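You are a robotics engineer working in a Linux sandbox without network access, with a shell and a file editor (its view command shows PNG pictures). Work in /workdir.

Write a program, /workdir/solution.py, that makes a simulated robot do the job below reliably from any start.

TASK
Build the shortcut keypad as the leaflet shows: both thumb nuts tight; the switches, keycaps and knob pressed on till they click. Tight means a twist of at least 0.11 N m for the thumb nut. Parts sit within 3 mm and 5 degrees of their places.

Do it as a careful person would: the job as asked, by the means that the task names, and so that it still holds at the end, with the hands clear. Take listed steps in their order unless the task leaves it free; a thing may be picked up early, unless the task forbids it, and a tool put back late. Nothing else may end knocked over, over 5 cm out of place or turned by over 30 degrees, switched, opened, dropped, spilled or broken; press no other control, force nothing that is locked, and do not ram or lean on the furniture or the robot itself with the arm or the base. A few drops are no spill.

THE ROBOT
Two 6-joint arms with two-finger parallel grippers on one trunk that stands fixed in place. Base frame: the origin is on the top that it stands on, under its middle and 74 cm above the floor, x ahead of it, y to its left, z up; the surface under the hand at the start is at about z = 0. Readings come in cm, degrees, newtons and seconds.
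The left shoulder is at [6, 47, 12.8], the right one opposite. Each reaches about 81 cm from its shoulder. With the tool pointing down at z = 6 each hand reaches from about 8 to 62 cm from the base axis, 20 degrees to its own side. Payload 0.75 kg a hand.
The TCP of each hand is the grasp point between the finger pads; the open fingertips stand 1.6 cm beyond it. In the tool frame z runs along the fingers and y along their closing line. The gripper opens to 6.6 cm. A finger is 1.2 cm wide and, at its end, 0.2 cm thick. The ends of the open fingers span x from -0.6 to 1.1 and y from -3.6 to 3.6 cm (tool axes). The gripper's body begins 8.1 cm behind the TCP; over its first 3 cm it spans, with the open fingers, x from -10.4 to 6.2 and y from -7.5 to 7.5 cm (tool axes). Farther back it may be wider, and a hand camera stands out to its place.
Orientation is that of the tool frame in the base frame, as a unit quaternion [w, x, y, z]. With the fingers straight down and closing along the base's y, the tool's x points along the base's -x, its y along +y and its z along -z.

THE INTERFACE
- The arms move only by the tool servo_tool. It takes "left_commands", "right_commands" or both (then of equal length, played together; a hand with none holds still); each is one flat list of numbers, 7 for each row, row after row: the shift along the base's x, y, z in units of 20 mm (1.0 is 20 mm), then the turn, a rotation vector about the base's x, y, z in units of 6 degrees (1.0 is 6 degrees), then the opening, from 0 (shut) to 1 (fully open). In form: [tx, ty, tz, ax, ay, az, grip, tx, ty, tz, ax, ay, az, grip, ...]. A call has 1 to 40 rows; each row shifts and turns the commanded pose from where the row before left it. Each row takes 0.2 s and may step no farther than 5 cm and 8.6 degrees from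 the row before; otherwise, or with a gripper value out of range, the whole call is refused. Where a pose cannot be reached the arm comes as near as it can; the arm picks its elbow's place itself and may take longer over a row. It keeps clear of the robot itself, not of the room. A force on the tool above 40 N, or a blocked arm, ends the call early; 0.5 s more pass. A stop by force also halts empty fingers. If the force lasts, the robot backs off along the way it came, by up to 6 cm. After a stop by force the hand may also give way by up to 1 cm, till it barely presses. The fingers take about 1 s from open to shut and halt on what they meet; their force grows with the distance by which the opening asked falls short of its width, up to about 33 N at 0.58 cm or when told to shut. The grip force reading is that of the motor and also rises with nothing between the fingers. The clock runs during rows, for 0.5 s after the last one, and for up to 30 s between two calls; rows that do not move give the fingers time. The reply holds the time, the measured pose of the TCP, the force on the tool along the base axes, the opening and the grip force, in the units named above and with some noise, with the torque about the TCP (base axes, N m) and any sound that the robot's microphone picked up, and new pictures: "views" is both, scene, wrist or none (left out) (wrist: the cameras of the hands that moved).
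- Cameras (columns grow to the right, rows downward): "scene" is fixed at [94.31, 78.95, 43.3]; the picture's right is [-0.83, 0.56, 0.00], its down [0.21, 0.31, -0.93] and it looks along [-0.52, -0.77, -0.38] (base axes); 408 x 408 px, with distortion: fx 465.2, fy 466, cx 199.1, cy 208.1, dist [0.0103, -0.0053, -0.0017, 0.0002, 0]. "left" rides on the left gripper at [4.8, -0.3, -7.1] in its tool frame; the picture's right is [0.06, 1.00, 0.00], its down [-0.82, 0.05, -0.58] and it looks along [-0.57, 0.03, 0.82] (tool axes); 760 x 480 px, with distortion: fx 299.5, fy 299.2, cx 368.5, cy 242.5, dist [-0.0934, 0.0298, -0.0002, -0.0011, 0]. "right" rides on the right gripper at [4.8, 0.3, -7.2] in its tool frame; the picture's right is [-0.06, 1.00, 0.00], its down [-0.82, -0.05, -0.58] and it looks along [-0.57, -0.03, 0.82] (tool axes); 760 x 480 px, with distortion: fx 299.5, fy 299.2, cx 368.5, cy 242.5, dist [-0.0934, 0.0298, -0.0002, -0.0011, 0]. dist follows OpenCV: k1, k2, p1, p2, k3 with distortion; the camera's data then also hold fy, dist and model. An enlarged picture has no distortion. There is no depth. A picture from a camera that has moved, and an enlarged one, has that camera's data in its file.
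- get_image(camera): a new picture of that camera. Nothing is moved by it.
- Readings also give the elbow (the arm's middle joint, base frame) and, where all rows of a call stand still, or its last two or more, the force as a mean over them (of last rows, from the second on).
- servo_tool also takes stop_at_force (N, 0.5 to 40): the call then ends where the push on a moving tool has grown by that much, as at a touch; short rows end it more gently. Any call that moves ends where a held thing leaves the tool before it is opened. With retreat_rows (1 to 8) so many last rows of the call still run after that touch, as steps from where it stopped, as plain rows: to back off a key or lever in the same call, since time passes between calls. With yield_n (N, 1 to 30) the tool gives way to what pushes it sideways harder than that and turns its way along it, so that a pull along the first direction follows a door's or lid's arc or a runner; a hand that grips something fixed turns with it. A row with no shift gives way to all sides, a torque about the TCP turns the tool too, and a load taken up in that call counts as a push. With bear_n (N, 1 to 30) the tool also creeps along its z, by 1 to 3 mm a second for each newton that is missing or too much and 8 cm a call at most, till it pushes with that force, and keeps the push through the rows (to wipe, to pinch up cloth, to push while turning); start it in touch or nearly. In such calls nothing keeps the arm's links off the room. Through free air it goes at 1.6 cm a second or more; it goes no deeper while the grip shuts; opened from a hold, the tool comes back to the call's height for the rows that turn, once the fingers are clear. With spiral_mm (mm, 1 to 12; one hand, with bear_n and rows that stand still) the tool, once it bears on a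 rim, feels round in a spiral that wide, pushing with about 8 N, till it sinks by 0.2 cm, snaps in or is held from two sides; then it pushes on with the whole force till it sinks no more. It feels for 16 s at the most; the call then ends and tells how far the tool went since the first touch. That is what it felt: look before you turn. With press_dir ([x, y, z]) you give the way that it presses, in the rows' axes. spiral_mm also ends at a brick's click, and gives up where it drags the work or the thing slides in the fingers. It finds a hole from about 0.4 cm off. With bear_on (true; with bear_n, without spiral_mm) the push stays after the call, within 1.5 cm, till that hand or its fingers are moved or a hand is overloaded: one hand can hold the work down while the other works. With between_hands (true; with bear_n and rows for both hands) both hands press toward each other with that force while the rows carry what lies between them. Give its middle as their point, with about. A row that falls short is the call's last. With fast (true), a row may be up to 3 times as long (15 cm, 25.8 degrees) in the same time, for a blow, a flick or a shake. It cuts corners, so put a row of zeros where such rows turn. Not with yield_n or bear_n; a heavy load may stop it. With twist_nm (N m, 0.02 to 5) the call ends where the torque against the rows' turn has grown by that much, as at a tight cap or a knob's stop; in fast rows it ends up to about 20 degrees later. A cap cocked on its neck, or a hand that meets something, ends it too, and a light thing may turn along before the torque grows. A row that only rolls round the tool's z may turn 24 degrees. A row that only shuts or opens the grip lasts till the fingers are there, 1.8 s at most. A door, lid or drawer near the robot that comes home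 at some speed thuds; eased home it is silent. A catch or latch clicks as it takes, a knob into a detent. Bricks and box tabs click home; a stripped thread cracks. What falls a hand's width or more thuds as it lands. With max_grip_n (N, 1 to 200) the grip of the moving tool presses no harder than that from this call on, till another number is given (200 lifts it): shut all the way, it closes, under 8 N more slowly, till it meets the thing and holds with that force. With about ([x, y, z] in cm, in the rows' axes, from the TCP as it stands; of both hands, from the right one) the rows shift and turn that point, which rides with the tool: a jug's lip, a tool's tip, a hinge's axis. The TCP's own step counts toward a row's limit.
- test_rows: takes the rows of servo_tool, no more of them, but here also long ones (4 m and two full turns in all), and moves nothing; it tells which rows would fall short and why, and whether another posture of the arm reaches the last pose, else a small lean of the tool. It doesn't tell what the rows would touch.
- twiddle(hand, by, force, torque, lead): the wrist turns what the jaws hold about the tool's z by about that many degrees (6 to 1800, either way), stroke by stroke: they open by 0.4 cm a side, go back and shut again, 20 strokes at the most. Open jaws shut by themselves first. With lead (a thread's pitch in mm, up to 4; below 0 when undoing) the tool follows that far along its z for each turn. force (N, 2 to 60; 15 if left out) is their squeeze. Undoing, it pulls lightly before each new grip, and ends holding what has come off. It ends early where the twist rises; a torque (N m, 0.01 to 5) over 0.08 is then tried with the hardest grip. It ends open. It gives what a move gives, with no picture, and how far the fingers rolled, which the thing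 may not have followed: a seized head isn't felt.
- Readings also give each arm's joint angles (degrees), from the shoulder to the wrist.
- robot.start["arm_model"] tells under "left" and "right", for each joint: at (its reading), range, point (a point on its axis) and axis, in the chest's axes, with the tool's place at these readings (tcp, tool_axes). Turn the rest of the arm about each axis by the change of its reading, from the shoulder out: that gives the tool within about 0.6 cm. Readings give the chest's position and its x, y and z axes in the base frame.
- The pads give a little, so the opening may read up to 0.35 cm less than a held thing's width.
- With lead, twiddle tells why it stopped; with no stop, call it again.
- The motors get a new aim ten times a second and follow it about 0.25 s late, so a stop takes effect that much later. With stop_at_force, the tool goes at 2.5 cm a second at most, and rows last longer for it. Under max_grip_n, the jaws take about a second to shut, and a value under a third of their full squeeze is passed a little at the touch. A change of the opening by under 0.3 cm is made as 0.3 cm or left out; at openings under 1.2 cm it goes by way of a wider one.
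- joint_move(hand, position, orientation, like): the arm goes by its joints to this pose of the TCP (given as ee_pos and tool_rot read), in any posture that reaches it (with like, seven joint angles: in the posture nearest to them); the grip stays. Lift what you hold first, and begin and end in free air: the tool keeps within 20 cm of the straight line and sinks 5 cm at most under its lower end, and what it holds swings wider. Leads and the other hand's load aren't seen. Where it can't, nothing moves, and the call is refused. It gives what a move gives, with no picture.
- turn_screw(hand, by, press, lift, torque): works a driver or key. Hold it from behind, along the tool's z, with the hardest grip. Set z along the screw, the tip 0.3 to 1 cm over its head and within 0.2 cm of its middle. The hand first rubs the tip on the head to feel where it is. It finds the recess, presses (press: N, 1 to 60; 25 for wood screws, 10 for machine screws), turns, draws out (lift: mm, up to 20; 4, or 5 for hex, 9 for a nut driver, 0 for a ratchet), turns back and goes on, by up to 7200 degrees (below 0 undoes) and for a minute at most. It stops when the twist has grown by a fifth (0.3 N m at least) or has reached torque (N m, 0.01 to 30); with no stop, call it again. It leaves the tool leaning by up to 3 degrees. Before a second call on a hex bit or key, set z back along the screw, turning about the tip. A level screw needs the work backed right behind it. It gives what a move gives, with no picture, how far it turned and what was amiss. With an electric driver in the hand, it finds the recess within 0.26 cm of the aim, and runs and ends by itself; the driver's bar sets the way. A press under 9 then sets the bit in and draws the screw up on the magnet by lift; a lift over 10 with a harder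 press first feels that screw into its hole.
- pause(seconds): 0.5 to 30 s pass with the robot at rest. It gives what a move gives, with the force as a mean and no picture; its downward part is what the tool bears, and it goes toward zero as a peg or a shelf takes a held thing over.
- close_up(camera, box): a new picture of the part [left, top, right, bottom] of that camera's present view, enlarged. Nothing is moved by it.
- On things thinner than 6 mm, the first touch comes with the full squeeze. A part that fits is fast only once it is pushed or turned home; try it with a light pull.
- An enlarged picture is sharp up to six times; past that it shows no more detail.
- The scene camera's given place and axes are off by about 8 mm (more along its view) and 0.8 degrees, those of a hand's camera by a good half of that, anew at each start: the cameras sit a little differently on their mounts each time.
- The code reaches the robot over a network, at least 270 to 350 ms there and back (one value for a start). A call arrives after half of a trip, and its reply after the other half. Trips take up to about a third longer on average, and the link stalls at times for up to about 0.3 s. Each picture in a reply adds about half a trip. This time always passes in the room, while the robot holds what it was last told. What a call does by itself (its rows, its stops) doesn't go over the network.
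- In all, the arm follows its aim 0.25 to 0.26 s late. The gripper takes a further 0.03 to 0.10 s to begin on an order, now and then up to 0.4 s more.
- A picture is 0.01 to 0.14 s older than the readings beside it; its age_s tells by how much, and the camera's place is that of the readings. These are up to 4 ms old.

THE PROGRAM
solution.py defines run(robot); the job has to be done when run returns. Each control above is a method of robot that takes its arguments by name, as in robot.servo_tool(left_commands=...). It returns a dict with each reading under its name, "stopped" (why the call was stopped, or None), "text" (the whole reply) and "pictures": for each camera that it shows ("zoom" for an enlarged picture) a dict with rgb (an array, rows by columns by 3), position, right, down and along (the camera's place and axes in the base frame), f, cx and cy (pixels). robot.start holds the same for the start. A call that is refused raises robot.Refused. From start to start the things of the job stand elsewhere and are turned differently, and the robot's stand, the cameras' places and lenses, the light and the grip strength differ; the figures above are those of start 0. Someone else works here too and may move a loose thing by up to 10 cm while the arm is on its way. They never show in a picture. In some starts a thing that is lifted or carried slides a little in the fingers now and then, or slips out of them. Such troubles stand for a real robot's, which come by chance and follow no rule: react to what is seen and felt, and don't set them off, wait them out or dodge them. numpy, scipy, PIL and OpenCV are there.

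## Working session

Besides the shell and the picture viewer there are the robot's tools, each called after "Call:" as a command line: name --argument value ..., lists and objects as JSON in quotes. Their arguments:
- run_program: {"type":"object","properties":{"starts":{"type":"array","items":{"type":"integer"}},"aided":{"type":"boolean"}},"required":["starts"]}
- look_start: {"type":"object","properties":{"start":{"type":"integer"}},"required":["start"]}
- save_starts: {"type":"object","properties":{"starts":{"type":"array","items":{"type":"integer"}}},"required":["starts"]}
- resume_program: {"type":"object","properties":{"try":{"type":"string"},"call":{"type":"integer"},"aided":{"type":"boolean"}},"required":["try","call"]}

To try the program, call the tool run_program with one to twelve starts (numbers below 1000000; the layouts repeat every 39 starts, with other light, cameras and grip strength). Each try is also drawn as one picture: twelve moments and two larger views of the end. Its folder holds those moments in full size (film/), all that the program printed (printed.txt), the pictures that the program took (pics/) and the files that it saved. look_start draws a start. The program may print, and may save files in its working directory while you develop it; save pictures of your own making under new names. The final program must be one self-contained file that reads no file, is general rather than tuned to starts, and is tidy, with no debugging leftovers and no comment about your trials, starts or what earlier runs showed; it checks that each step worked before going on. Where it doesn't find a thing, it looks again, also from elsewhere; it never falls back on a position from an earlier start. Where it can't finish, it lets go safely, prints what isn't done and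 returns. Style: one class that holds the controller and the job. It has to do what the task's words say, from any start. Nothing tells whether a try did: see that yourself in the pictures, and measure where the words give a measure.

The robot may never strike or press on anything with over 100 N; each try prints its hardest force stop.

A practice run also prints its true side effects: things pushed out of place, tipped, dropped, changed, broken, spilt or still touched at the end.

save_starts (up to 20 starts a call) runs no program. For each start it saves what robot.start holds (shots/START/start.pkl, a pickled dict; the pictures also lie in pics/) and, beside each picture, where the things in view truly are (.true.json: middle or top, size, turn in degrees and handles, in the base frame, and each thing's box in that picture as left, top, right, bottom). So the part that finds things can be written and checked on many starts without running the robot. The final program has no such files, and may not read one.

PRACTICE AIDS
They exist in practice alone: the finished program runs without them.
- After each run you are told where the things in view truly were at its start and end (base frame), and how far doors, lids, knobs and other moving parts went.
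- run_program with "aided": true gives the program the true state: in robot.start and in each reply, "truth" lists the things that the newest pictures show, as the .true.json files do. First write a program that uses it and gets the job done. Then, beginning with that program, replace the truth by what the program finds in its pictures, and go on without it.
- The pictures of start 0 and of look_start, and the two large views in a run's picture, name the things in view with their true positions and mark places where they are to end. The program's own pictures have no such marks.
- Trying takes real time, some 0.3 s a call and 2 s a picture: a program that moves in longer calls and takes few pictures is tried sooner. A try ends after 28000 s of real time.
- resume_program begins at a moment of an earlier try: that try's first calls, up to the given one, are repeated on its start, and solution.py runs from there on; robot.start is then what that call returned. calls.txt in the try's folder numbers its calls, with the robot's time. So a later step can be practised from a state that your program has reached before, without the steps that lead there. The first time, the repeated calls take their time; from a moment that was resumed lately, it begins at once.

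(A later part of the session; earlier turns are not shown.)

```bash
cd /workdir; wc -l src/*.py; cat dev/mk.sh
```

```text
   128 src/a_geometry.py
   122 src/b_shapes.py
   225 src/c_vision.py
    73 src/d_layout.py
    59 src/dev_hooks.py
   346 src/e_control.py
   764 src/f_job.py
   102 src/x_log.py
  1819 total
#!/bin/bash
# usage: mk.sh ['python lines']  -> solution.py with dev hooks ;  mk.sh final -> clean file
cd /workdir/src
if [ "$1" = final ]; then cat [a-f]_*.py > ../solution.py; else (cat [a-f]_*.py dev_hooks.py x_log.py; printf '%s\n' "$@") > ../solution.py; fi
python3 -m py_compile ../solution.py && wc -l ../solution.py
```

```bash
cd /workdir; cat src/e_control.py
```

```text
# ---------------------------------------------------------------- the controller and the job

PLAY = np.radians([0.17, 0.95, 0.35, 0.17, 0.2, 0.17])
SCATTER = np.r_[[0.04] * 3, np.radians([0.2] * 3)]
SETBACKS = (LookupError, RuntimeError, ValueError)
LAYING, KEYING = 0, 3  # stages of the work; the two between them are the nuts
LONG_TILTS, SMALL_TILTS = (15, 25), (0, 12, 25)
SWINGS = {0: np.arange(32, -39, -10), 180: np.arange(-38, 33, 10)}  # by the hand's facing: the tilts that turn a part back
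CARRY_HEIGHT, LOOKOUT_HEIGHT = 6.0, 15.0
THREAD_START, NUT_PITCH, FREE_RUN = 2.93, 0.1, 1850
SEAT_TWIST, SNUG_TWIST = 0.13, 0.23  # N m as read, with the wrist's own friction
PROBES = [(0, 0), *circle(0.26, 0, sides=6)[[0, 3, 1, 4, 2, 5], :2], *circle(0.5, 0, sides=8)[[0, 3, 6, 1, 4, 7, 2, 5], :2]]
NUDGES = np.vstack([np.outer((KEY_PITCH, -KEY_PITCH), np.eye(6)[0]),
                    np.random.default_rng(0).normal(size=(22, 6)) * (0.5, 0.3, 0.5, 0.03, 0.04, 0.02)])


def part_spec(title, width, pinch, seat, hover, probe=None, blocked=None, top=None, rest=TRAY_FLOOR, period=90, long=False, rests=()):
    """How a part is handled.

    The fingers close on width, with their tips at pinch over its underside. Its underside waits at hover over the
    bench, is lowered to probe, stays above blocked if it has missed, and ends at seat. A part that clicks is
    pressed at top. It lies at rest on its tray, and looks the same again when turned by period (0 if round).
    A small part that has fallen may lie tipped by one of the angles in rests.
    """
    return Record(**locals())


PARTS = dict(
    case=part_spec('case', 5.38, 0.7, 0, 0, rest=0, period=360, long=True),
    weight=part_spec('brass weight', 1.6, 0.45, 0.42, 1.3, period=180, long=True),
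    board=part_spec('board', 4.26, -0.5, 1.6, 3.6, 2.55, 2.88, rest=1.32, period=360, long=True),
    plate=part_spec('switch plate', 5.39, -0.4, 1.8, 3.6, 2.55, 2.88, rest=1.2, period=360, long=True),
    nut=part_spec('thumb nut', 2.44, 0.42, PLATE_TOP, 3.6, 2.6, 3.08, period=0, rests=(90, 180)),
    switch=part_spec('key switch', 1.56, 0.55, 1.82, 2.65, 1.8, 2.23, top=1.5, rests=(49, 90, 145)),
    knob=part_spec('knob', 2.38, 0.35, 2.6, 3.8, 3.0, 3.28, top=1.7, period=0, rests=(90, 180)),
    **{colour: part_spec(f'{colour} keycap', 1.77, 0.25, 2.98, 3.7, 2.85, 3.23, top=1.17, rests=(90, 113, 180)) for colour in KEYS})
TIPPED = {(name, angle): Record(**{**vars(part), 'period': part.period if angle == 180 else 360})
          for name, part in PARTS.items() for angle in part.rests}
PARTS.update(TIPPED)
SHAPES.update({(name, angle): tipped(FALLEN_SHAPES[name], angle) for name, angle in TIPPED})
STEPS = [('weight', 0, 0), ('board', 0, 0), ('plate', 0, 0), *(('nut', x, y) for x, y in STUDS),
         *(('switch', x, 0) for x in KEYS.values()), *((colour, x, 0) for colour, x in KEYS.items()), ('knob', DIAL, 0)]


def alone(name):
    return [(SHAPES[name], np.eye(4))]


def ways_to_lie(name, place, step):
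    """(name, place) for a small part upright and tipped, turned in steps of so many degrees."""
    keys = [name, *((name, angle) for angle in PARTS[name].rests)]
    return [(key, place @ flat(yaw=yaw)) for key in keys for yaw in range(0, PARTS[key].period or 1, step)]


def is_part(view, name, found):
    """Whether a fit shows this part and no shadow. A switch and a nut are both dark, but only the switch has a red middle."""
    if found.share < 0.6 or found.count < (45 if PARTS[name].long else 10):
        return False
    samples = found.samples
    inside, outside = (painted(view, samples, (samples.at + gap * samples.normal)[:, None]) for gap in (-2.5, 3))
    kind = name[0] if name in TIPPED else name
    if kind in ('switch', 'nut'):
        red = lookup(paint_map(view, 'red'), project(view, carry(found.pose, oblong(0.4, 0.4, 1.3)))[None]).mean() > 0.3
        return np.median((inside - outside)[~samples.crease]) > 0.5 and (kind == 'switch' if red else name != 'switch')
    return name == 'plate' or inside.mean() > 0.55


def shows_underside(view, name, place):
    """Whether a flat-lying part has an edge round the middle of its upper face: a socket, or the nut's boss."""
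    radii = np.arange(0.5, 0.95, 0.02) if name == 'nut' else np.arange(0.06, 0.56, 0.02)
    spokes = np.stack([circle(2 * radius, corners(SHAPES[name])[:, 2].max()) for radius in radii], 1)
    pixels = project(view, carry(inv(view.pose) @ place, spokes.reshape(-1, 3))).reshape(len(spokes), -1, 2)
    shade = np.log(lookup(cv2.GaussianBlur(view.rgb.mean(2), (0, 0), 1.5), pixels) + 0.02)
    return np.percentile(np.abs(shade[:, 3:] - shade[:, :-3]).max(1), 75) > 0.12


def shows_case(found):
    return found.count > 25 and found.share > (0.45 if found.count > 70 else 0.55)


class KeypadBuilder:
    def __init__(self, robot):
        self.robot, self.reply = robot, robot.start
        self.arms = {name: self.new_arm(name) for name in ('left', 'right')}
        self.left, self.right = self.arms.values()
        self.leaflet = flat(34, 21, 0, 90)  # a cautious stand-in till the leaflet has been seen
        self.case, self.case_lost, self.stage = None, False, None
        self.stray, self.stray_seen, self.clicked = None, False, False
        self.mounted, self.started, self.probes, self.shunned = [], {}, None, []
        self.upset, self.vacant, self.mirages = set(), [], []

    # ------------------------------------------------------------ readings

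    def new_arm(self, name):
        shoulder = np.add(self.reply['chest position'], self.reply['arm_model'][name]['point'][1])
        arm = Record(name=name, shoulder=shoulder, side=np.sign(shoulder[1]), grip=1.0, twist=np.zeros(3), lift=0.0,
                     seen_from=None, load=None, tray=None, parked=False,
                     play=np.r_[PLAY, np.zeros(6)], doubt=np.diag(np.r_[PLAY / 3, np.radians([0.1] * 6), [0] * 6] ** 2))
        self.forget_aim(arm, 0.2)
        view = view_of(self.reply['pictures'][name])
        arm.camera = Record(lens=view.lens, dist=view.dist, size=view.size)
        arm.eye = self.find_fingers(view, inv(view.pose) @ self.read(arm), self.opening(arm))
        return arm

    def call(self, control, **arguments):
        try:
            reply = getattr(self.robot, control)(**arguments)
        except self.robot.Refused as refusal:
            for arm in self.arms.values():
                self.forget_aim(arm)
            raise RuntimeError(f'a call was refused ({refusal})') from refusal
        self.clicked |= any(sound in str(reply.get('heard')) for sound in ('snap', 'click'))
        self.reply = {**self.reply, **reply}
        return self.reply

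    def read(self, arm):
        w, x, y, z = self.reply[arm.name + '_tool_rot']
        return pose(self.reply[arm.name + '_ee_pos'], Rotation.from_quat([x, y, z, w]).as_matrix())

    def opening(self, arm):
        return self.reply[arm.name + '_opening']

    @staticmethod
    def heading(arm, frame):
        x, y, _ = frame[:3, 3] - arm.shoulder
        return np.degrees(np.arctan2(y, x))

    def corrected(self, arm, frame, sense=1):
        """Where the tool truly is at a reading (or, with sense -1, what is read at a true pose)."""
        twist = flat(yaw=self.heading(arm, frame))[:3, :3] @ arm.twist
        return pose(frame[:3, 3] + sense * arm.lift * UP, turn(sense * twist) @ frame[:3, :3])

    def tool(self, arm):
        return self.corrected(arm, self.read(arm))

    # ------------------------------------------------------------ moving

    def forget_aim(self, arm, shift=0.6):
        """The commanded pose is only known to lie near the reading; the next moves tell where."""
        arm.aim = self.read(arm)
        arm.doubt[12:], arm.doubt[:, 12:] = 0, 0
        arm.doubt[12:, 12:] = np.diag(np.r_[[shift] * 3, np.radians([1.0] * 3)] ** 2)

    def waypoints(self, arm, start, goal, pace):
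        """Poses along the straight line, easing in and out, rolling the way that the wrist allows."""
        ends = []
        for frame in (start, goal):
            tilt = righting(-frame[:3, 2])
            heading = self.heading(arm, frame)
            ends.append(np.r_[frame[:3, 3], tilt, heading + wrap(yaw_of(turn(tilt) @ frame[:3, :3] @ DOWN) - heading)])
        change = ends[1] - ends[0]
        angle = np.hypot(np.degrees(norm(change[3:6])), change[6])
        count = int(max(norm(change[:3]) / pace, angle / 7, 2 * norm(change[:3]) ** 0.5 - 1.5)) + 1
        speed = np.minimum(np.minimum(np.arange(1, count + 3), np.arange(count + 2, 0, -1)) ** 1.5, 4)
        states = ends[0] + (np.cumsum(speed) / speed.sum())[:, None] * change
        return [pose(state[:3], turn(-state[3:6]) @ facing(state[6])) for state in states]

    def send(self, arm, aims):
        """Plays a list of commanded poses, splitting steps that are too long."""
        rows = []
        for aim in aims:
            shift, twist = aim[:3, 3] - arm.aim[:3, 3], np.degrees(turn_of(aim[:3, :3] @ arm.aim[:3, :3].T))
            count = int(max(norm(shift) / 4.9, norm(twist) / 8.5)) + 1
            rows += [[*(shift / 2 / count), *(twist / 6 / count), arm.grip]] * count
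            arm.aim = aim
        for first in range(0, len(rows), 40):
            if self.play_rows(arm, rows[first:first + 40]):
                self.forget_aim(arm)
                raise RuntimeError(f"the {arm.name} hand was stopped ({self.reply['stopped']})")
            if arm.load and not self.is_holding(arm):
                self.forget_aim(arm)
                raise RuntimeError(f'the {PARTS[arm.load.name].title} slipped out of the fingers')

    def play_rows(self, arm, rows, **options):
        arm.parked = False
        return self.call('servo_tool', **{arm.name + '_commands': np.ravel(rows).tolist()}, **options)['stopped']

    def is_holding(self, arm):
        return abs(self.opening(arm) - PARTS[arm.load.name].width + 0.1) < 0.42

    def move(self, arm, *goals, pace=2.5, touching=False):
        """Moves the tool through these true poses, leading each joint by the play that its friction causes."""
        start = self.read(arm)
        first = joints = joints_for(arm.shoulder, start)
        sense, aims = np.zeros(6), []
        for goal in goals:
            goal = self.corrected(arm, goal, -1)
            for waypoint in self.waypoints(arm, start, goal, pace):
                wanted = joints_for(arm.shoulder, waypoint)
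                sense = np.where(np.abs(wanted - joints) > 2e-5, np.sign(wanted - joints), sense)
                joints = wanted
                aims.append(chain(arm.shoulder, joints + sense * arm.play[:6] - arm.play[6:])[0])
            start = goal
        eased = aims[-1] if touching else chain(arm.shoulder, joints - arm.play[6:])[0]
        self.send(arm, aims + aims[-1:] * 2 + [eased])
        miss = between(start, self.read(arm))
        if touching:
            return
        if norm(miss[:3]) > 3 or norm(miss[3:]) > 0.12:
            self.forget_aim(arm)
        else:
            self.learn_play(arm, first, sense, aims[-1])

    def relax(self, arm):
        """Aims the arm at where it stands, so that it stays there when it lets go of what it was pushing."""
        self.send(arm, [chain(arm.shoulder, joints_for(arm.shoulder, self.read(arm)) - arm.play[6:])[0]] * 2)

    def travel(self, arm, goal, height):
        """Moves to a pose, crossing with the fingertips at least so high."""
        start = self.tool(arm)
        ends = [raised(frame, max(height - carry(frame, UP * FINGERTIP)[2], 0)) for frame in (start, goal)]
        if norm((goal - start)[:2, 3]) < 1 and norm(between(start, goal)[3:]) < 0.1:
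            ends = []
        self.move(arm, *(frame for frame, end in zip(ends, (start, goal)) if frame[2, 3] > end[2, 3] + 0.3), goal)

    def roll(self, arm, angle, step, lead=0.0, **options):
        """Turns the tool about its own axis, clockwise from above, sinking by lead for each turn. Gives the angle made."""
        count, axis, wrist = int(np.ceil(abs(angle) / step)), arm.aim[:3, 2], arm.name + '_joint angles'
        before = self.reply[wrist][-1]
        row = [*(axis * lead * angle / 720 / count), *(axis * angle / 6 / count), arm.grip]
        stopped = self.play_rows(arm, [row] * count, **options)
        made = arm.side * (before - self.reply[wrist][-1])
        arm.aim = arm.aim @ flat(0, 0, lead * angle / 360, angle)
        if stopped:
            self.forget_aim(arm, 0.3)
        return made

    def learn_play(self, arm, before, sense, aim):
        """A Kalman filter on each joint's play and droop, and on the error of the commanded pose as reckoned."""
        tool = self.read(arm)
        joints = joints_for(arm.shoulder, tool)
        travel = np.degrees(norm((joints - before)[1:5]))
        drift = np.radians([0.003, 0.015, 0.008, 0.003, 0.003, 0.003, 0.008, 0.025, 0.02, 0.02, 0.02, 0.015])
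        arm.doubt[:12, :12] += np.diag(drift ** 2) * (1 + travel)
        per_pose = inv(chain(arm.shoulder, joints)[1])
        moved = (sense != 0) & ((np.abs(joints - before) > np.radians(0.08)) | (PLAY < np.radians(0.25)))
        slopes = np.c_[-np.diag(sense), np.eye(6), per_pose[:, :3], per_pose[:, 3:] @ tool[:3, :3]][moved]
        surprise = (joints - joints_for(arm.shoulder, aim))[moved] - slopes[:, :12] @ arm.play
        noise = (per_pose * SCATTER ** 2 @ per_pose.T + np.eye(6) * np.radians(0.07) ** 2)[np.ix_(moved, moved)]
        gain = arm.doubt @ slopes.T @ inv(slopes @ arm.doubt @ slopes.T + noise)
        change = gain @ surprise
        arm.doubt -= gain @ slopes @ arm.doubt
        arm.play += change[:12]
        arm.play[:6] = np.clip(arm.play[:6], PLAY / 3, PLAY * 2)
        arm.aim = pose(arm.aim[:3, 3] + change[12:15], arm.aim[:3, :3] @ turn(change[15:]))

    def settle(self, arm, goal, tolerance=0.1, tries=6, span=1.0, height=0.15):
        """Moves till the readings put the tool, and what reaches span from it, at the goal.

        The arm scatters by about half a millimetre, so a fine tolerance is met by trying again, ever more leniently.
        """
        for attempt in range(tries + 1):
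            tool = self.tool(arm)
            miss = goal[:3, :3].T @ (carry(tool, UP * FINGERTIP) - carry(goal, UP * FINGERTIP))
            twist = turn_of(tool[:3, :3] @ goal[:3, :3].T)
            shift = goal[:3, :3] @ miss
            worst = max(np.hypot(norm(shift[:2]), 1.5 * span * twist[2]) / tolerance, abs(shift[2]) / height, norm(twist) / 0.02)
            if worst < 1 + (attempt / tries) ** 2:
                return True
            if attempt < tries:
                kept = twist * (1, 1, 0) * min(1, 0.007 / (norm(twist[:2]) + 1e-9)) * (norm(shift) < 1.5)
                self.move(arm, pose(goal[:3, 3], turn(kept) @ goal[:3, :3]), pace=1.5)
        return False

    def set_opening(self, arm, width):
        arm.grip = float(np.clip(width / FULL_OPENING, 0, 1))
        self.send(arm, [arm.aim] * 2)

    def park(self, arm):
        if not arm.parked:
            self.travel(arm, pinching((42, 36 * arm.side, LOOKOUT_HEIGHT), 0), LOOKOUT_HEIGHT - 2)
            arm.parked = True

    def make_way_for(self, arm):
        self.park(self.left if arm is self.right else self.right)

    def spare(self, arm, tools):
        return leeway(arm.shoulder, self.leaflet, tools)

    # ------------------------------------------------------------ seeing

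    @staticmethod
    def find_fingers(view, guess, opening):
        """The tool's pose in its camera's frame, from the fingers' outlines."""
        spread, fingers, fits = np.array([0.5, 0.5, 0.7, 0.4, 0.4, 0.4]), jaws(np.eye(4), opening), []
        for farther in np.arange(-3, 4) * 0.06:
            start = pose(guess[:3, 3] * (1 + farther), guess[:3, :3])
            rough = fit(view, fingers, start, spread, search=36, reaches=(16, 12, 8, 5), prior=guess)
            fits.append(fit(view, fingers, rough.pose, spread, reaches=(5, 3, 2), prior=guess))
        return max(fits, key=lambda found: found.share).pose

    def look(self, arm, around=None, width=None):
        """A picture from a hand's camera, enlarged to a field so many cm wide around a point if one is given."""
        if around is None:
            view = view_of(self.call('get_image', camera=arm.name)['pictures'][arm.name])
        else:
            whole, size = arm.camera, arm.camera.size
            point = carry(arm.eye @ inv(self.tool(arm)), [around])
            half = size / 2 * np.clip(width * whole.lens[0, 0] / point[0, 2] / size[0], 0.2, 0.9)
            middle = np.clip(project(whole, point)[0], half, size - half)
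            box = [int(value) for value in (*(middle - half), *(middle + half))]
            view = view_of(self.call('close_up', camera=arm.name, box=box)['pictures']['zoom'])
        view.arm, view.reading = arm, self.read(arm)
        view.blockers = jaws(arm.eye, self.opening(arm))
        view.pose = self.corrected(arm, view.reading) @ inv(arm.eye)
        return view

    def level(self, view, group, guess, slack=1.0, others=()):
        """Fits a large thing that lies flat, and corrects the hand's tilt and height by it."""
        arm = view.arm
        doubt = 3.0
        if arm.seen_from is not None:
            change = between(arm.seen_from, view.reading)
            tilted = np.degrees(norm(arm.seen_from[:3, 2] - view.reading[:3, 2]))
            doubt = min(doubt, 0.3 + 0.03 * norm(change[:3]) + 0.05 * tilted + 0.3 * abs(change[5]))
        found = self.locate(view, group, guess, np.array([slack, slack, 0.25 * doubt, doubt, doubt, 4 * slack]), others, 24)
        found.levelled = found.share > 0.55 and found.count > 40
        if found.levelled and lean_of(found.place) > 1 + 2 * doubt:
            found.levelled, arm.seen_from = False, None  # the thing itself may be tilted; the next picture decides
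        if found.levelled:
            tool = self.corrected(arm, view.reading)
            twist = turn(righting(found.place[:3, 2])) @ tool[:3, :3] @ view.reading[:3, :3].T
            arm.twist = flat(yaw=-self.heading(arm, tool))[:3, :3] @ turn_of(twist)
            arm.lift += guess[2, 3] - (self.corrected(arm, view.reading) @ inv(arm.eye) @ found.pose)[2, 3]
            arm.seen_from = view.reading
            view.pose = self.corrected(arm, view.reading) @ inv(arm.eye)
            found.place = view.pose @ found.pose
        return found

    @staticmethod
    def locate(view, group, guess, spread, others=(), restarts=0):
        """Fits a group near its guessed place in the room, starting anew nearby while much of it is unconfirmed."""
        to_camera = inv(view.pose)
        start = to_camera @ guess
        search = np.clip(2 * max(spread[:3]) * view.lens[0, 0] / norm(start[:3, 3]), 6, 120)
        reaches = [reach for reach in (30, 20, 12, 8) if reach < 0.7 * search] + [5, 3, 2.5, 2]
        others = view.blockers + [(shape, to_camera @ place) for shape, place in others]
        found = fit(view, group, start, np.array(spread), others, search, reaches)
        for nudge in NUDGES[:restarts]:
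            if 0.3 < found.share < 0.92:
                wider = np.maximum(spread, (1, 1, 0.5, 2, 2, 4))
                other = fit(view, group, stepped(found.pose, nudge), wider, others, 0, (8, 5, 3, 2.5, 2), start)
                found = other if other.count > 1.04 * found.count and other.share > found.share else found
        found.place = view.pose @ found.pose
        return found
```

```bash
cd /workdir; sed -n 1,420p src/f_job.py
```

```text
    # ------------------------------------------------------------ finding things

    def body(self):
        """The case with the long part that lies uppermost in it, covered here and there by the small parts."""
        layers = [(SHAPES[name] if name in ('board', 'plate') else hiding(SHAPES[name]), flat(x, y, PARTS[name].seat))
                  for name, x, y in self.mounted]
        return alone('case') + layers[:3][-1:] + layers[3:]

    def placed(self, group):
        return [(shape, self.case @ at) for shape, at in group]

    def fittings(self):
        """The small parts that are mounted, as they stand in the room."""
        return self.placed(self.body()[2:])

    def lookouts(self, arm, target, yaw):
        """Up to four poses from which a hand's camera sees all round a point, the first looking toward about yaw."""
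        poses = []
        for aside in (0, -35, 35, -70, 70, -110, 110, -145, 145, 180):
            options = [pinching(carry(flat(*target[:2], 0, yaw + aside), (-back, 0, LOOKOUT_HEIGHT)), yaw + aside, tilt)
                       for back, tilt in ((3, 20), (8, 20), (8, 0), (13, 0), (19, 0), (25, 0))]
            poses += [option for option in options if self.spare(arm, option) > 1.5][:1]
        return poses[:4]

    def best_match(self, view, group, spots, spread):
        """Of some scanned spots, the place where the picture confirms most of a large thing, or None."""
        fits = [self.locate(view, group, spot, spread, restarts=10) for spot in spots[:5]]
        found = max(fits, key=lambda found: found.share ** 2 * found.count, default=None)
        sure = found and found.count > 60 and found.share > (0.6 if found.count > 180 else 0.72) and max(found.doubt[:2]) < 0.5
        return levelled(found.place, 0) if sure else None

    def spot_large(self, view, group, near, radius):
        """Scans a picture for a large thing on the bench and levels the hand by it. Gives its place, or None."""
        spots = scan(view, group, near[:3, 3], radius, np.arange(-60, 61, 6) + yaw_of(near), 1.0)
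        spots = [spot for spot in spots if off_leaflet(self.leaflet, spot[:3, 3]) > 0 or self.left.tray is None]
        place = self.best_match(view, group, spots, (1.5, 1.5, 0.7, 3, 3, 6))
        if place is not None:
            found = self.level(view, group, place, 1.5)
            return levelled(found.place, 0) if found.levelled else None
        return None

    def find_large(self, arm, title, group, near, yaw):
        self.make_way_for(arm)
        arm.grip = 1.0
        for lookout in self.lookouts(arm, near[:3, 3], yaw):
            self.travel(arm, lookout, LOOKOUT_HEIGHT)
            place = self.spot_large(self.look(arm), group, near, 22)
            if place is not None:
                return place
        raise LookupError(f'the {title} is nowhere to be seen')

    def find_case(self):
        arm = min(self.arms.values(), key=lambda arm: norm(arm.shoulder - self.case[:3, 3]))
        self.case = self.find_large(arm, 'case', self.body(), self.case, -70 * arm.side)
        self.case_lost = False

    def find_leaflet(self):
        for x, y in ((36, 17), (36, 27), (33, 20)):
            self.travel(self.left, pinching((x, y, LOOKOUT_HEIGHT + 2), 0, 28), LOOKOUT_HEIGHT)
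            view = self.look(self.left)
            self.level(view, alone('tray'), self.left.tray)
            spots = scan(view, alone('leaflet'), (x - 6, y, 0), 16, np.arange(60, 121, 5), 1.0)
            place = self.best_match(view, alone('leaflet'), spots, (1, 1, 0.1, 0.7, 0.7, 3))
            if place is not None:
                return place
        raise LookupError('the leaflet is nowhere to be seen')

    def square_up(self, arm):
        """Corrects a hand's heading by how far its tray seems to shift when the hand moves."""
        start = self.tool(arm)
        self.move(arm, pose(flat(yaw=self.heading(arm, start))[:3, 0] * -14) @ start)
        found = self.level(self.look(arm), alone('tray'), arm.tray, 1.0)
        way, slip = (self.tool(arm) - start)[:3, 3], (found.place - arm.tray)[:3, 3]
        angle = np.cross(way, slip)[2] / (way @ way)
        if found.levelled and abs(angle) < 0.15 and abs(way @ slip) < 0.06 * (way @ way):
            arm.twist[2] += angle
            arm.tray = levelled(self.tool(arm) @ inv(arm.eye) @ found.pose, 0)

    def survey(self):
        """Finds the trays, the leaflet and the case: roughly with the fixed camera, then well with the hands."""
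        scene = view_of(self.robot.start['pictures']['scene'])

        def roughly(name, y):
            spots = scan(scene, alone(name), (48, y, 0), 24, np.arange(42, 139, 6), 1.0)
            return spots[0] if spots else flat(48, y, 0, 90)

        self.case = roughly('case', 0)
        for arm in (self.right, self.left):
            arm.tray = self.find_large(arm, 'tray', alone('tray'), roughly('tray', 28 * arm.side), 90 * arm.side)
            self.square_up(arm)
        self.leaflet = self.find_leaflet()
        self.find_case()

    def is_on_case(self, point):
        return (np.abs(carry(inv(self.case), point)[:2]) < (10.2, 2.7)).all()

    def rest_height(self, name, point):
        """How high a loose part's underside lies at a point: on a tray, on the case or on the bench."""
        if self.is_on_case(point):
            return PLATE_TOP if len(self.mounted) >= 3 else PARTS[name].seat
        return PARTS[name].rest if any(off_tray(arm.tray, point) < 0 for arm in self.arms.values()) else 0.0

    def spot_part(self, view, name, near, radius):
        """Scans a picture for a loose part. Of several alike, gives the nearest to the point scanned about."""
        part, places, reference = PARTS[name], [], yaw_of(view.arm.tray)
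        yaws = reference + (np.arange(-60, 61, 5) if part.long else (-30, 0, 30) if part.period else np.zeros(1))
        hidden = self.placed(self.body()) if near[2] < 1.5 and not part.long else self.fittings()
        taken = self.mirages + [self.case @ flat(x, y) for other, x, y in self.mounted if other == name]
        for spot in scan(view, alone(name), near, radius, yaws, 0.6 if part.long else 0.35):
            for key, guess in ways_to_lie(name, spot, 60) if name in self.upset else [(name, spot)]:
                spread = (0.6, 0.6, 0.3, 1, 1, 3 if part.long else 15 if PARTS[key].period else 0.01)
                found = self.locate(view, alone(key), guess, spread, hidden)
                if is_part(view, key, found) and off_leaflet(self.leaflet, found.place[:3, 3]) > 1:
                    height = self.rest_height(name, found.place[:3, 3])
                    eye, seen = view.pose[:3, 3], found.place[:3, 3]
                    yaw = reference + wrap(yaw_of(found.place) - reference, part.period or 1e-9)
                    place = flat(*(eye + (seen - eye) * (height - eye[2]) / (seen - eye)[2]), yaw)
                    rank = norm(place[:2, 3] - near[:2]) // 2.5 * 100 * (name in ('switch', 'nut')) - found.share * found.count
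                    if all(norm((other - place)[:2, 3]) > 1.6 for other in taken):
                        places.append((rank, place))
        return min(places, key=lambda option: option[0])[1] if places else None

    def find_part(self, arm, name):
        """Looks for a loose part where the last one was lost, if one was, on and about the hand's tray, and about the case."""
        self.make_way_for(arm)
        if self.stray_seen:
            self.stray_seen = False
            return self.stray
        arm.grip, stray, self.stray = 1.0, self.stray, None
        for near in (stray, arm.tray, self.case)[stray is None:]:
            on_tray = near is arm.tray
            for lookout in self.lookouts(arm, near[:3, 3], 90 * arm.side)[:3 + on_tray]:
                self.travel(arm, lookout, LOOKOUT_HEIGHT - 4)
                view = self.look(arm)
                if on_tray:
                    found = self.level(view, alone('tray'), arm.tray, 1.5)
                    place = levelled(found.place, 0) if found.levelled else self.spot_large(view, alone('tray'), arm.tray, 14)
                    near = arm.tray = arm.tray if place is None else place
                for height in [PARTS[name].rest] if on_tray else (0.2, self.rest_height(name, self.case[:3, 3])):
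                    place = self.spot_part(view, name, np.r_[near[:2, 3], height], 22 if height < 1.5 or on_tray else 15)
                    if place is not None:
                        return place
        self.mirages = []
        raise LookupError(f'no loose {PARTS[name].title} is to be seen')

    def level_beside(self, view, name, place):
        """Levels a hand by the tray or the case, whichever is seen near a loose part. Gives the part's place, which
        goes along with the tray's."""
        arm, hidden = view.arm, [(SHAPES[name], place)]
        if self.is_on_case(place[:3, 3]) and self.level(view, self.body(), self.case, 1.0, hidden).levelled:
            return place
        before, found = arm.tray, self.level(view, alone('tray'), arm.tray, 1.0, hidden)
        if found.levelled and found.share > 0.8 and max(found.doubt[:2]) < 0.5:
            arm.tray = levelled(found.place, 0)
        elif not found.levelled:
            self.level(view, self.body(), self.case, 1.0, hidden)
        return arm.tray @ inv(before) @ place

    def study(self, arm, name, place, expected):
        """Looks closely at a part that may have tipped over. Gives the name for the way that it lies, and its place."""
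        place, grasp = self.choose_grasp(arm, name, place, [])
        self.travel(arm, raised(place, 4) @ grasp, CARRY_HEIGHT)
        view = self.look(arm)
        place = self.level_beside(view, name, place)
        spot, options = self.spot_part(view, name, place[:3, 3], 2.5), []
        view = self.look(arm, carry(place if spot is None else spot, UP * 0.7), 7.5)
        for key, guess in ways_to_lie(name, place if spot is None else spot, 30):
            found = self.locate(view, alone(key), guess, (0.3, 0.3, 0.3, 3, 3, 15 if PARTS[key].period else 0.01), self.fittings())
            if found.share > (0.75 if spot is None else 0.45):
                options.append((found.share + 0.07 * (key == name) + 0.01 * found.place[:3, 0] @ expected, key, found.place))
        if not options:
            self.mirages.append(place)
            raise LookupError(f'the {PARTS[name].title} is not where it seemed to be')
        _, key, place = max(options, key=lambda option: option[0])
        if key in (name, (name, 180)) and 180 in PARTS[name].rests:
            key = (name, 180) if shows_underside(view, name, place) else name
        return key, levelled(place, place[2, 3])

    def inspect(self, arm, name, place, slack, view=None):
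        """Measures a part near its expected place, with an enlarged picture if it is small."""
        part, view = PARTS[name], view or self.look(arm)
        swing = 0.01 if not part.period else 3 if part.long else 6
        found = self.locate(view, alone(name), place, (slack, slack, 0.3, 1, 1, swing), self.fittings())
        least = 0.3 if name in TIPPED else 0.5
        if not part.long and found.share > least:
            view = self.look(arm, found.place[:3, 3], 7.5)
            found = self.locate(view, alone(name), found.place, (0.1, 0.1, 0.3, 0.7, 0.7, swing / 2), self.fittings())
        if found.share < least:
            raise LookupError(f'the {part.title} is not where it was expected')
        return found.place

    def refit_load(self, view, slack):
        """Finds the held part between the fingers, where it may have slid or swung."""
        arm, load = view.arm, view.arm.load
        part = PARTS[load.name]
        spread = np.array([slack, 0.05, slack, 1, 12 * slack, 1 if part.period else 0.01])
        guess = arm.eye @ load.at
        search = 2 * slack * view.lens[0, 0] / norm(guess[:3, 3])
        found = fit(view, alone(load.name), guess, spread, view.blockers, search)
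        if not part.long:
            unmoved = fit(view, alone(load.name), guess, spread * (0.3, 0.5, 0.1, 0.3, 0.1, 0.7), view.blockers, 0.3 * search)
            found = found if found.count > 1.12 * unmoved.count else unmoved
        if found.share > 0.45:
            load.at = inv(arm.eye) @ found.pose
        return found.share > 0.45

    def check_load(self, view, slack):
        if not (self.refit_load(view, slack) or self.refit_load(view, 0.7)):
            raise RuntimeError(f'the {PARTS[view.arm.load.name].title} sits askew in the fingers')

    def check_load_closely(self, arm):
        self.check_load(self.look(arm, carry(self.tool(arm) @ arm.load.at, UP * 0.7), 7.5), 0.3)

    def sight(self, arm, slack, extra=()):
        """Measures the case, and the held part above it."""
        if arm.load and not PARTS[arm.load.name].period:
            self.check_load_closely(arm)
        view = self.look(arm)
        if arm.load:
            if PARTS[arm.load.name].period:
                self.check_load(view, 0.15)
            view.blockers.append((SHAPES[arm.load.name], arm.eye @ arm.load.at))
        for allowed in (slack, 2.0):
            found = self.level(view, self.body() + list(extra), self.case, allowed)
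            if shows_case(found):
                self.case = levelled(found.place, 0)
                return view
        self.case_lost = True
        raise LookupError('the case is not where it was expected')

    # ------------------------------------------------------------ bringing the case within reach

    def best_tilt(self, arm, places, points, yaw, tilts):
        """The most that an arm has to spare at all of some points on the case, with any one of some tilts."""
        return np.max([np.min([self.spare(arm, places @ pinching(point, yaw, tilt)) for point in points], 0).clip(None, 3.5)
                       - 0.03 * (tilt - tilts[0]) for tilt in tilts], 0)

    def spare_round(self, arm, places, stud, yaws):
        """What an upright hand has to spare over a stud while it faces each of these ways."""
        spots = np.broadcast_to(np.eye(4), places.shape).copy()
        spots[..., :3, 3] = (places @ flat(*stud, 2.8))[..., :3, 3]
        return np.array([self.spare(arm, spots @ pinching((0, 0, 0), yaw, 0, ROLL_AXIS)) for yaw in yaws])

    def nut_options(self, places, stud):
        """(spare, the hand that turns the nut, x): with an x, the left hand passes the nut on by way of the plate there."""
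        def placing(arm, point, tilt):
            return self.spare(arm, places @ pinching((*point, PLATE_TOP + 2), 0, tilt)) + 0.5

        strokes = {name: minimum_filter1d(self.spare_round(arm, places, stud, range(0, 360, 30)), 6, axis=0, mode='wrap').max(0)
                   for name, arm in self.arms.items()}
        direct = placing(self.left, stud, SMALL_TILTS[-1])
        options = [(np.minimum(strokes[name], direct).clip(None, 3.5) - 0.1 * (arm is self.right), arm, None)
                   for name, arm in self.arms.items()]
        for x in (3.0, 0.6, -1.8, -4.2):
            passed = [placing(self.left, (x, 0), SMALL_TILTS[-1]), placing(self.right, (x, 0), 0), placing(self.right, stud, 0)]
            options.append((np.min([strokes['right'], *passed], 0).clip(None, 3.5) - 0.5, self.right, x))
        return options

    def comfort(self, places, stage):
        """What the arms have to spare for a stage of the work, with the case at these places."""
        if stage == LAYING:
            return self.best_tilt(self.right, places, ((0, 0, 1), (0, -4, 5), (0, 4, 5)), 180, LONG_TILTS)
        if stage < KEYING:
            return np.max([option[0] for option in self.nut_options(places, STUDS[stage - 1])], 0)
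        points = ((KEYS['red'], 0, 2.5), (KEYS['red'] - 1, 0, CARRY_HEIGHT), (DIAL, 0, 3))
        return np.minimum(self.best_tilt(self.left, places, points, 0, SMALL_TILTS[:2]),
                          self.best_tilt(self.left, places, points, 0, SMALL_TILTS[2:]))

    def gaps(self, places):
        """How far the case stays from the leaflet and the end of the work area, and from the trays."""
        rim = spread_out(places, CASE_RIM)
        bounds = np.minimum(off_leaflet(self.leaflet, rim), self.left.tray[1, 3] + 11 - rim[..., 1])
        return bounds.min(-1), np.min([off_tray(arm.tray, rim).min(-1) for arm in self.arms.values()], 0)

    def case_grips(self, stage):
        """(arm, x, grasp) for the ways to hold the case. Once it is screwed together the left hand may lift it by its middle."""
        holds = [(arm, x, tilt) for arm in self.arms.values() for x, tilt in ((2.5, 18), (4.5, 18), (6.5, 20), (8, 25))]
        holds += [(self.left, 0, 20)] * (stage == KEYING)
        return [(arm, x, pinching((arm.side * x, 0, PARTS['case'].pinch), 90 - 90 * arm.side, tilt)) for arm, x, tilt in holds]

    def route(self, stage, least):
        """The first leg of the way to where the case suits a stage best, or None if it gains too little comfort there.

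        A leg is an arm, its grasp, the places that the case passes, and how high it is held.
        """
        places, holds = bench_grid(self.leaflet), self.case_grips(stage)
        bounds, trays = self.gaps(places)
        apart = norm(places[..., :2, 3] - self.case[:2, 3], axis=-1) + 10 * norm(places[..., :2, 0] - self.case[:2, 0], axis=-1)
        start = np.unravel_index(apart.argmin(), apart.shape)
        aloft, reach = trays < min(0.7, trays[start]), np.full((len(holds), *apart.shape), -np.inf)
        for layer, (arm, x, grasp) in zip(reach, holds):
            free = (bounds >= min(0.7, bounds[start])) & (~aloft | (x == 0))
            layer[free] = self.spare(arm, places[free] @ grasp)
        skew, gap = np.abs(BENCH_TURNS).clip(None, 45), np.minimum(bounds, trays)
        cramp = sum(np.clip(2.5 - room, 0, 2.5) ** 2 for room in (bounds, trays, reach)) - 0.3 * trays.clip(None, 0)
        barred = np.where(reach > -0.5, 0, np.inf)
        fees = barred + 60 * np.maximum(1.2 - reach, 0) + np.reshape([25 + x for _, x, _ in holds], (-1, 1, 1, 1))
        costs = travel_costs(barred + 1 + skew / 15 + cramp, fees, start)
        cells = np.argwhere(np.isfinite(costs.min(0)) & (gap > 1) & (apart > apart[start]))
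        price = (costs.min(0) + 40 * np.maximum(2 - gap, 0) ** 2 + skew)[tuple(cells.T)]
        for later in range(stage, KEYING + 1):
            lack = np.maximum(3 - self.comfort(places[tuple(cells.T)], later), 0)
            price += 100 * lack ** 2 if later == stage else np.minimum(12 * lack ** 2, 40)
            order = np.argsort(price)[:2000]
            cells, price = cells[order], price[order]
        if not len(cells) or self.comfort(places[tuple(cells[0])], stage) < least:
            return None
        hold, way = first_leg(costs, fees, start, tuple(cells[0]))
        arm, _, grasp = holds[hold]
        return arm, grasp, places[way], 3.5 if aloft[way].any() else 0.3

    def bring_case(self, stage):
        """Moves the case till the arms can do this stage of the work on it with ease."""
        enough = 0.5 if stage == self.stage else 2.2
        for _ in range(5):
            now = self.comfort(self.case, stage)
            leg = self.route(stage, now + 0.7) if now < enough else None
            if leg is None:
                break
            self.shift_case(*leg)
        if self.comfort(self.case, stage) < -0.5:
            raise RuntimeError('there is no room to work on the case')
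        self.stage = stage

    def shift_case(self, arm, grasp, way, height):
        """Slides or carries the case along a way."""
        self.make_way_for(arm)
        arm.grip, expected = 1.0, self.case
        for above in (8, 4):
            self.travel(arm, raised(self.case, above) @ grasp, 8)
            self.sight(arm, 1.0)
        if norm(between(expected, self.case)[:3]) > 2.5:
            return
        self.settle(arm, raised(self.case, 2.2) @ grasp, 0.2, height=0.4)
        self.settle(arm, self.case @ grasp, 0.2, 3, height=0.25)
        self.clasp(arm, 'case', self.case)
        self.settle(arm, raised(self.case, height) @ inv(arm.load.at), 0.4, 3, height=0.5)
        for last in way[::-1][:-1:3][::-1]:
            self.move(arm, raised(last, height) @ inv(arm.load.at), pace=1.5)
            self.case = levelled(self.tool(arm) @ arm.load.at, 0)
        self.settle(arm, raised(last, 0.2) @ inv(arm.load.at), 0.3, 2, height=0.5)
        self.move(arm, raised(last, -0.1) @ inv(arm.load.at), pace=1, touching=True)
        self.case = levelled(self.tool(arm) @ arm.load.at, 0)
        self.release(arm, 6)
        self.sight(arm, 1.0)

    # ------------------------------------------------------------ taking and leaving parts

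    def finger_room(self, tool, width):
        """How far the opened fingertips stay from the trays' rims, and from the case or from what stands on it."""
        tips = carry(tool, [(x, side * (width / 2 + 0.8), FINGERTIP) for x in (-0.15, 0.8) for side in (-1, 1)])
        gaps = [np.abs(off_tray(arm.tray, tips) + 0.3).min() - 0.4 for arm in self.arms.values()]
        local = carry(inv(self.case), tips)
        if local[:, 2].min() < PLATE_TOP:
            return min(*gaps, (np.abs(local[:, :2]) - (10.2, 2.7)).max(1).min() - 0.7)
        standing = [*STUDS, (DIAL, 0), *((x, y) for _, x, y in self.mounted[3:])]
        others = [spot for spot in standing if norm(local.mean(0)[:2] - spot) > 1]
        return norm(local[:, None, :2] - others, axis=2).min() - 1.2

    def choose_grasp(self, arm, name, place, seats):
        """A part's place, turned as its symmetry allows, and the tool's pose in it that suits that place and its seats."""
        part, options = PARTS[name], []
        ways = [(180, tilt) for tilt in LONG_TILTS] if part.long else [(0, tilt) for tilt in SMALL_TILTS] + [(180, 0)]
        for (yaw, tilt), angle in product(ways, range(0, 360, 360 if part.long else part.period or 30)):
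            turned = place @ flat(yaw=angle)
            dip = 0 if part.long else 0.4 * np.sin(np.radians(tilt))
            grasp = pinching(UP * max(part.pinch + dip, 0.2 - place[2, 3]), yaw, tilt)
            spare = min(self.spare(arm, frame @ grasp) for frame in (turned, raised(turned, 5), *seats))
            outward = arm.side * (carry(turned @ grasp, (-10.4, 0, -8.1))[1] - arm.tray[1, 3]) - 13
            merit = min(spare, 3) + 4 * min(spare, 0) - 0.03 * tilt - 0.1 * (yaw > 0) - 0.6 * (angle > 0) - 0.1 * max(outward, 0)
            if not part.long:
                merit += 6 * min(self.finger_room(turned @ grasp, part.width) - 0.3, 0)
                merit -= 4 * sum(abs(wrap(yaw_of(turned) - blocked, 180)) < 20 for blocked in self.shunned)
            options.append((merit, turned, grasp))
        return max(options, key=lambda option: option[0])[1:]

    def clasp(self, arm, name, place):
        self.set_opening(arm, 0)
        arm.load = Record(name=name, at=inv(self.tool(arm)) @ place, source=place)
        if not self.is_holding(arm):
            raise RuntimeError(f'the fingers missed the {PARTS[name].title}')

    def release(self, arm, rise):
        """Opens the fingers a little wider than what they hold and lifts them clear."""
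        load, arm.load = arm.load, None
        self.set_opening(arm, PARTS[load.name].width + 1.2)
        self.move(arm, raised(self.tool(arm), rise))

    def pick(self, arm, name, place, grasp):
        """Closes in on a part, measuring it on the way down, takes it and lifts it."""
        part, rest, self.stray = PARTS[name], place[2, 3], place
        arm.grip = min((part.width + (0.7 if self.shunned else 1.3)) / FULL_OPENING, 1)
        for height, slack in ((5, 0.8), (2, 0.4)):
            self.travel(arm, raised(place, height) @ grasp, CARRY_HEIGHT)
            view = self.look(arm)
            if name in ('board', 'plate'):
                self.level(view, alone(name), place, slack)
            elif height > 2 or self.is_on_case(place[:3, 3]):
                place = self.level_beside(view, name, place)
            seen = self.inspect(arm, name, place, slack, view)
            place = levelled(seen, rest if part.long else seen[2, 3])
        if part.long:
            self.settle(arm, raised(place, 1.4) @ grasp, 0.15, 3, height=0.3)
        self.move(arm, place @ grasp, pace=1.5, touching=True)
        if (self.tool(arm) - place @ grasp)[2, 3] > 0.55:
            self.shunned.append(yaw_of(place))
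            raise RuntimeError(f'the fingers do not get down beside the {part.title}')
        self.settle(arm, place @ grasp, 0.12, 5, height=0.1)
        self.clasp(arm, name, place)
        arm.load.at[1, 3] = 0
        self.move(arm, raised(place, 4.5) @ grasp)
        if part.long:
            self.check_load(self.look(arm), 0.2)
        elif name not in TIPPED:
            self.check_load_closely(arm)

    def set_down(self, arm, place):
        """Stands the held part on a level spot and lets go of it."""
        self.travel(arm, raised(place, 0.7) @ inv(arm.load.at), CARRY_HEIGHT + 0.5)
        self.settle(arm, raised(place, 0.5) @ inv(arm.load.at), 0.15, 3, height=0.2)
```

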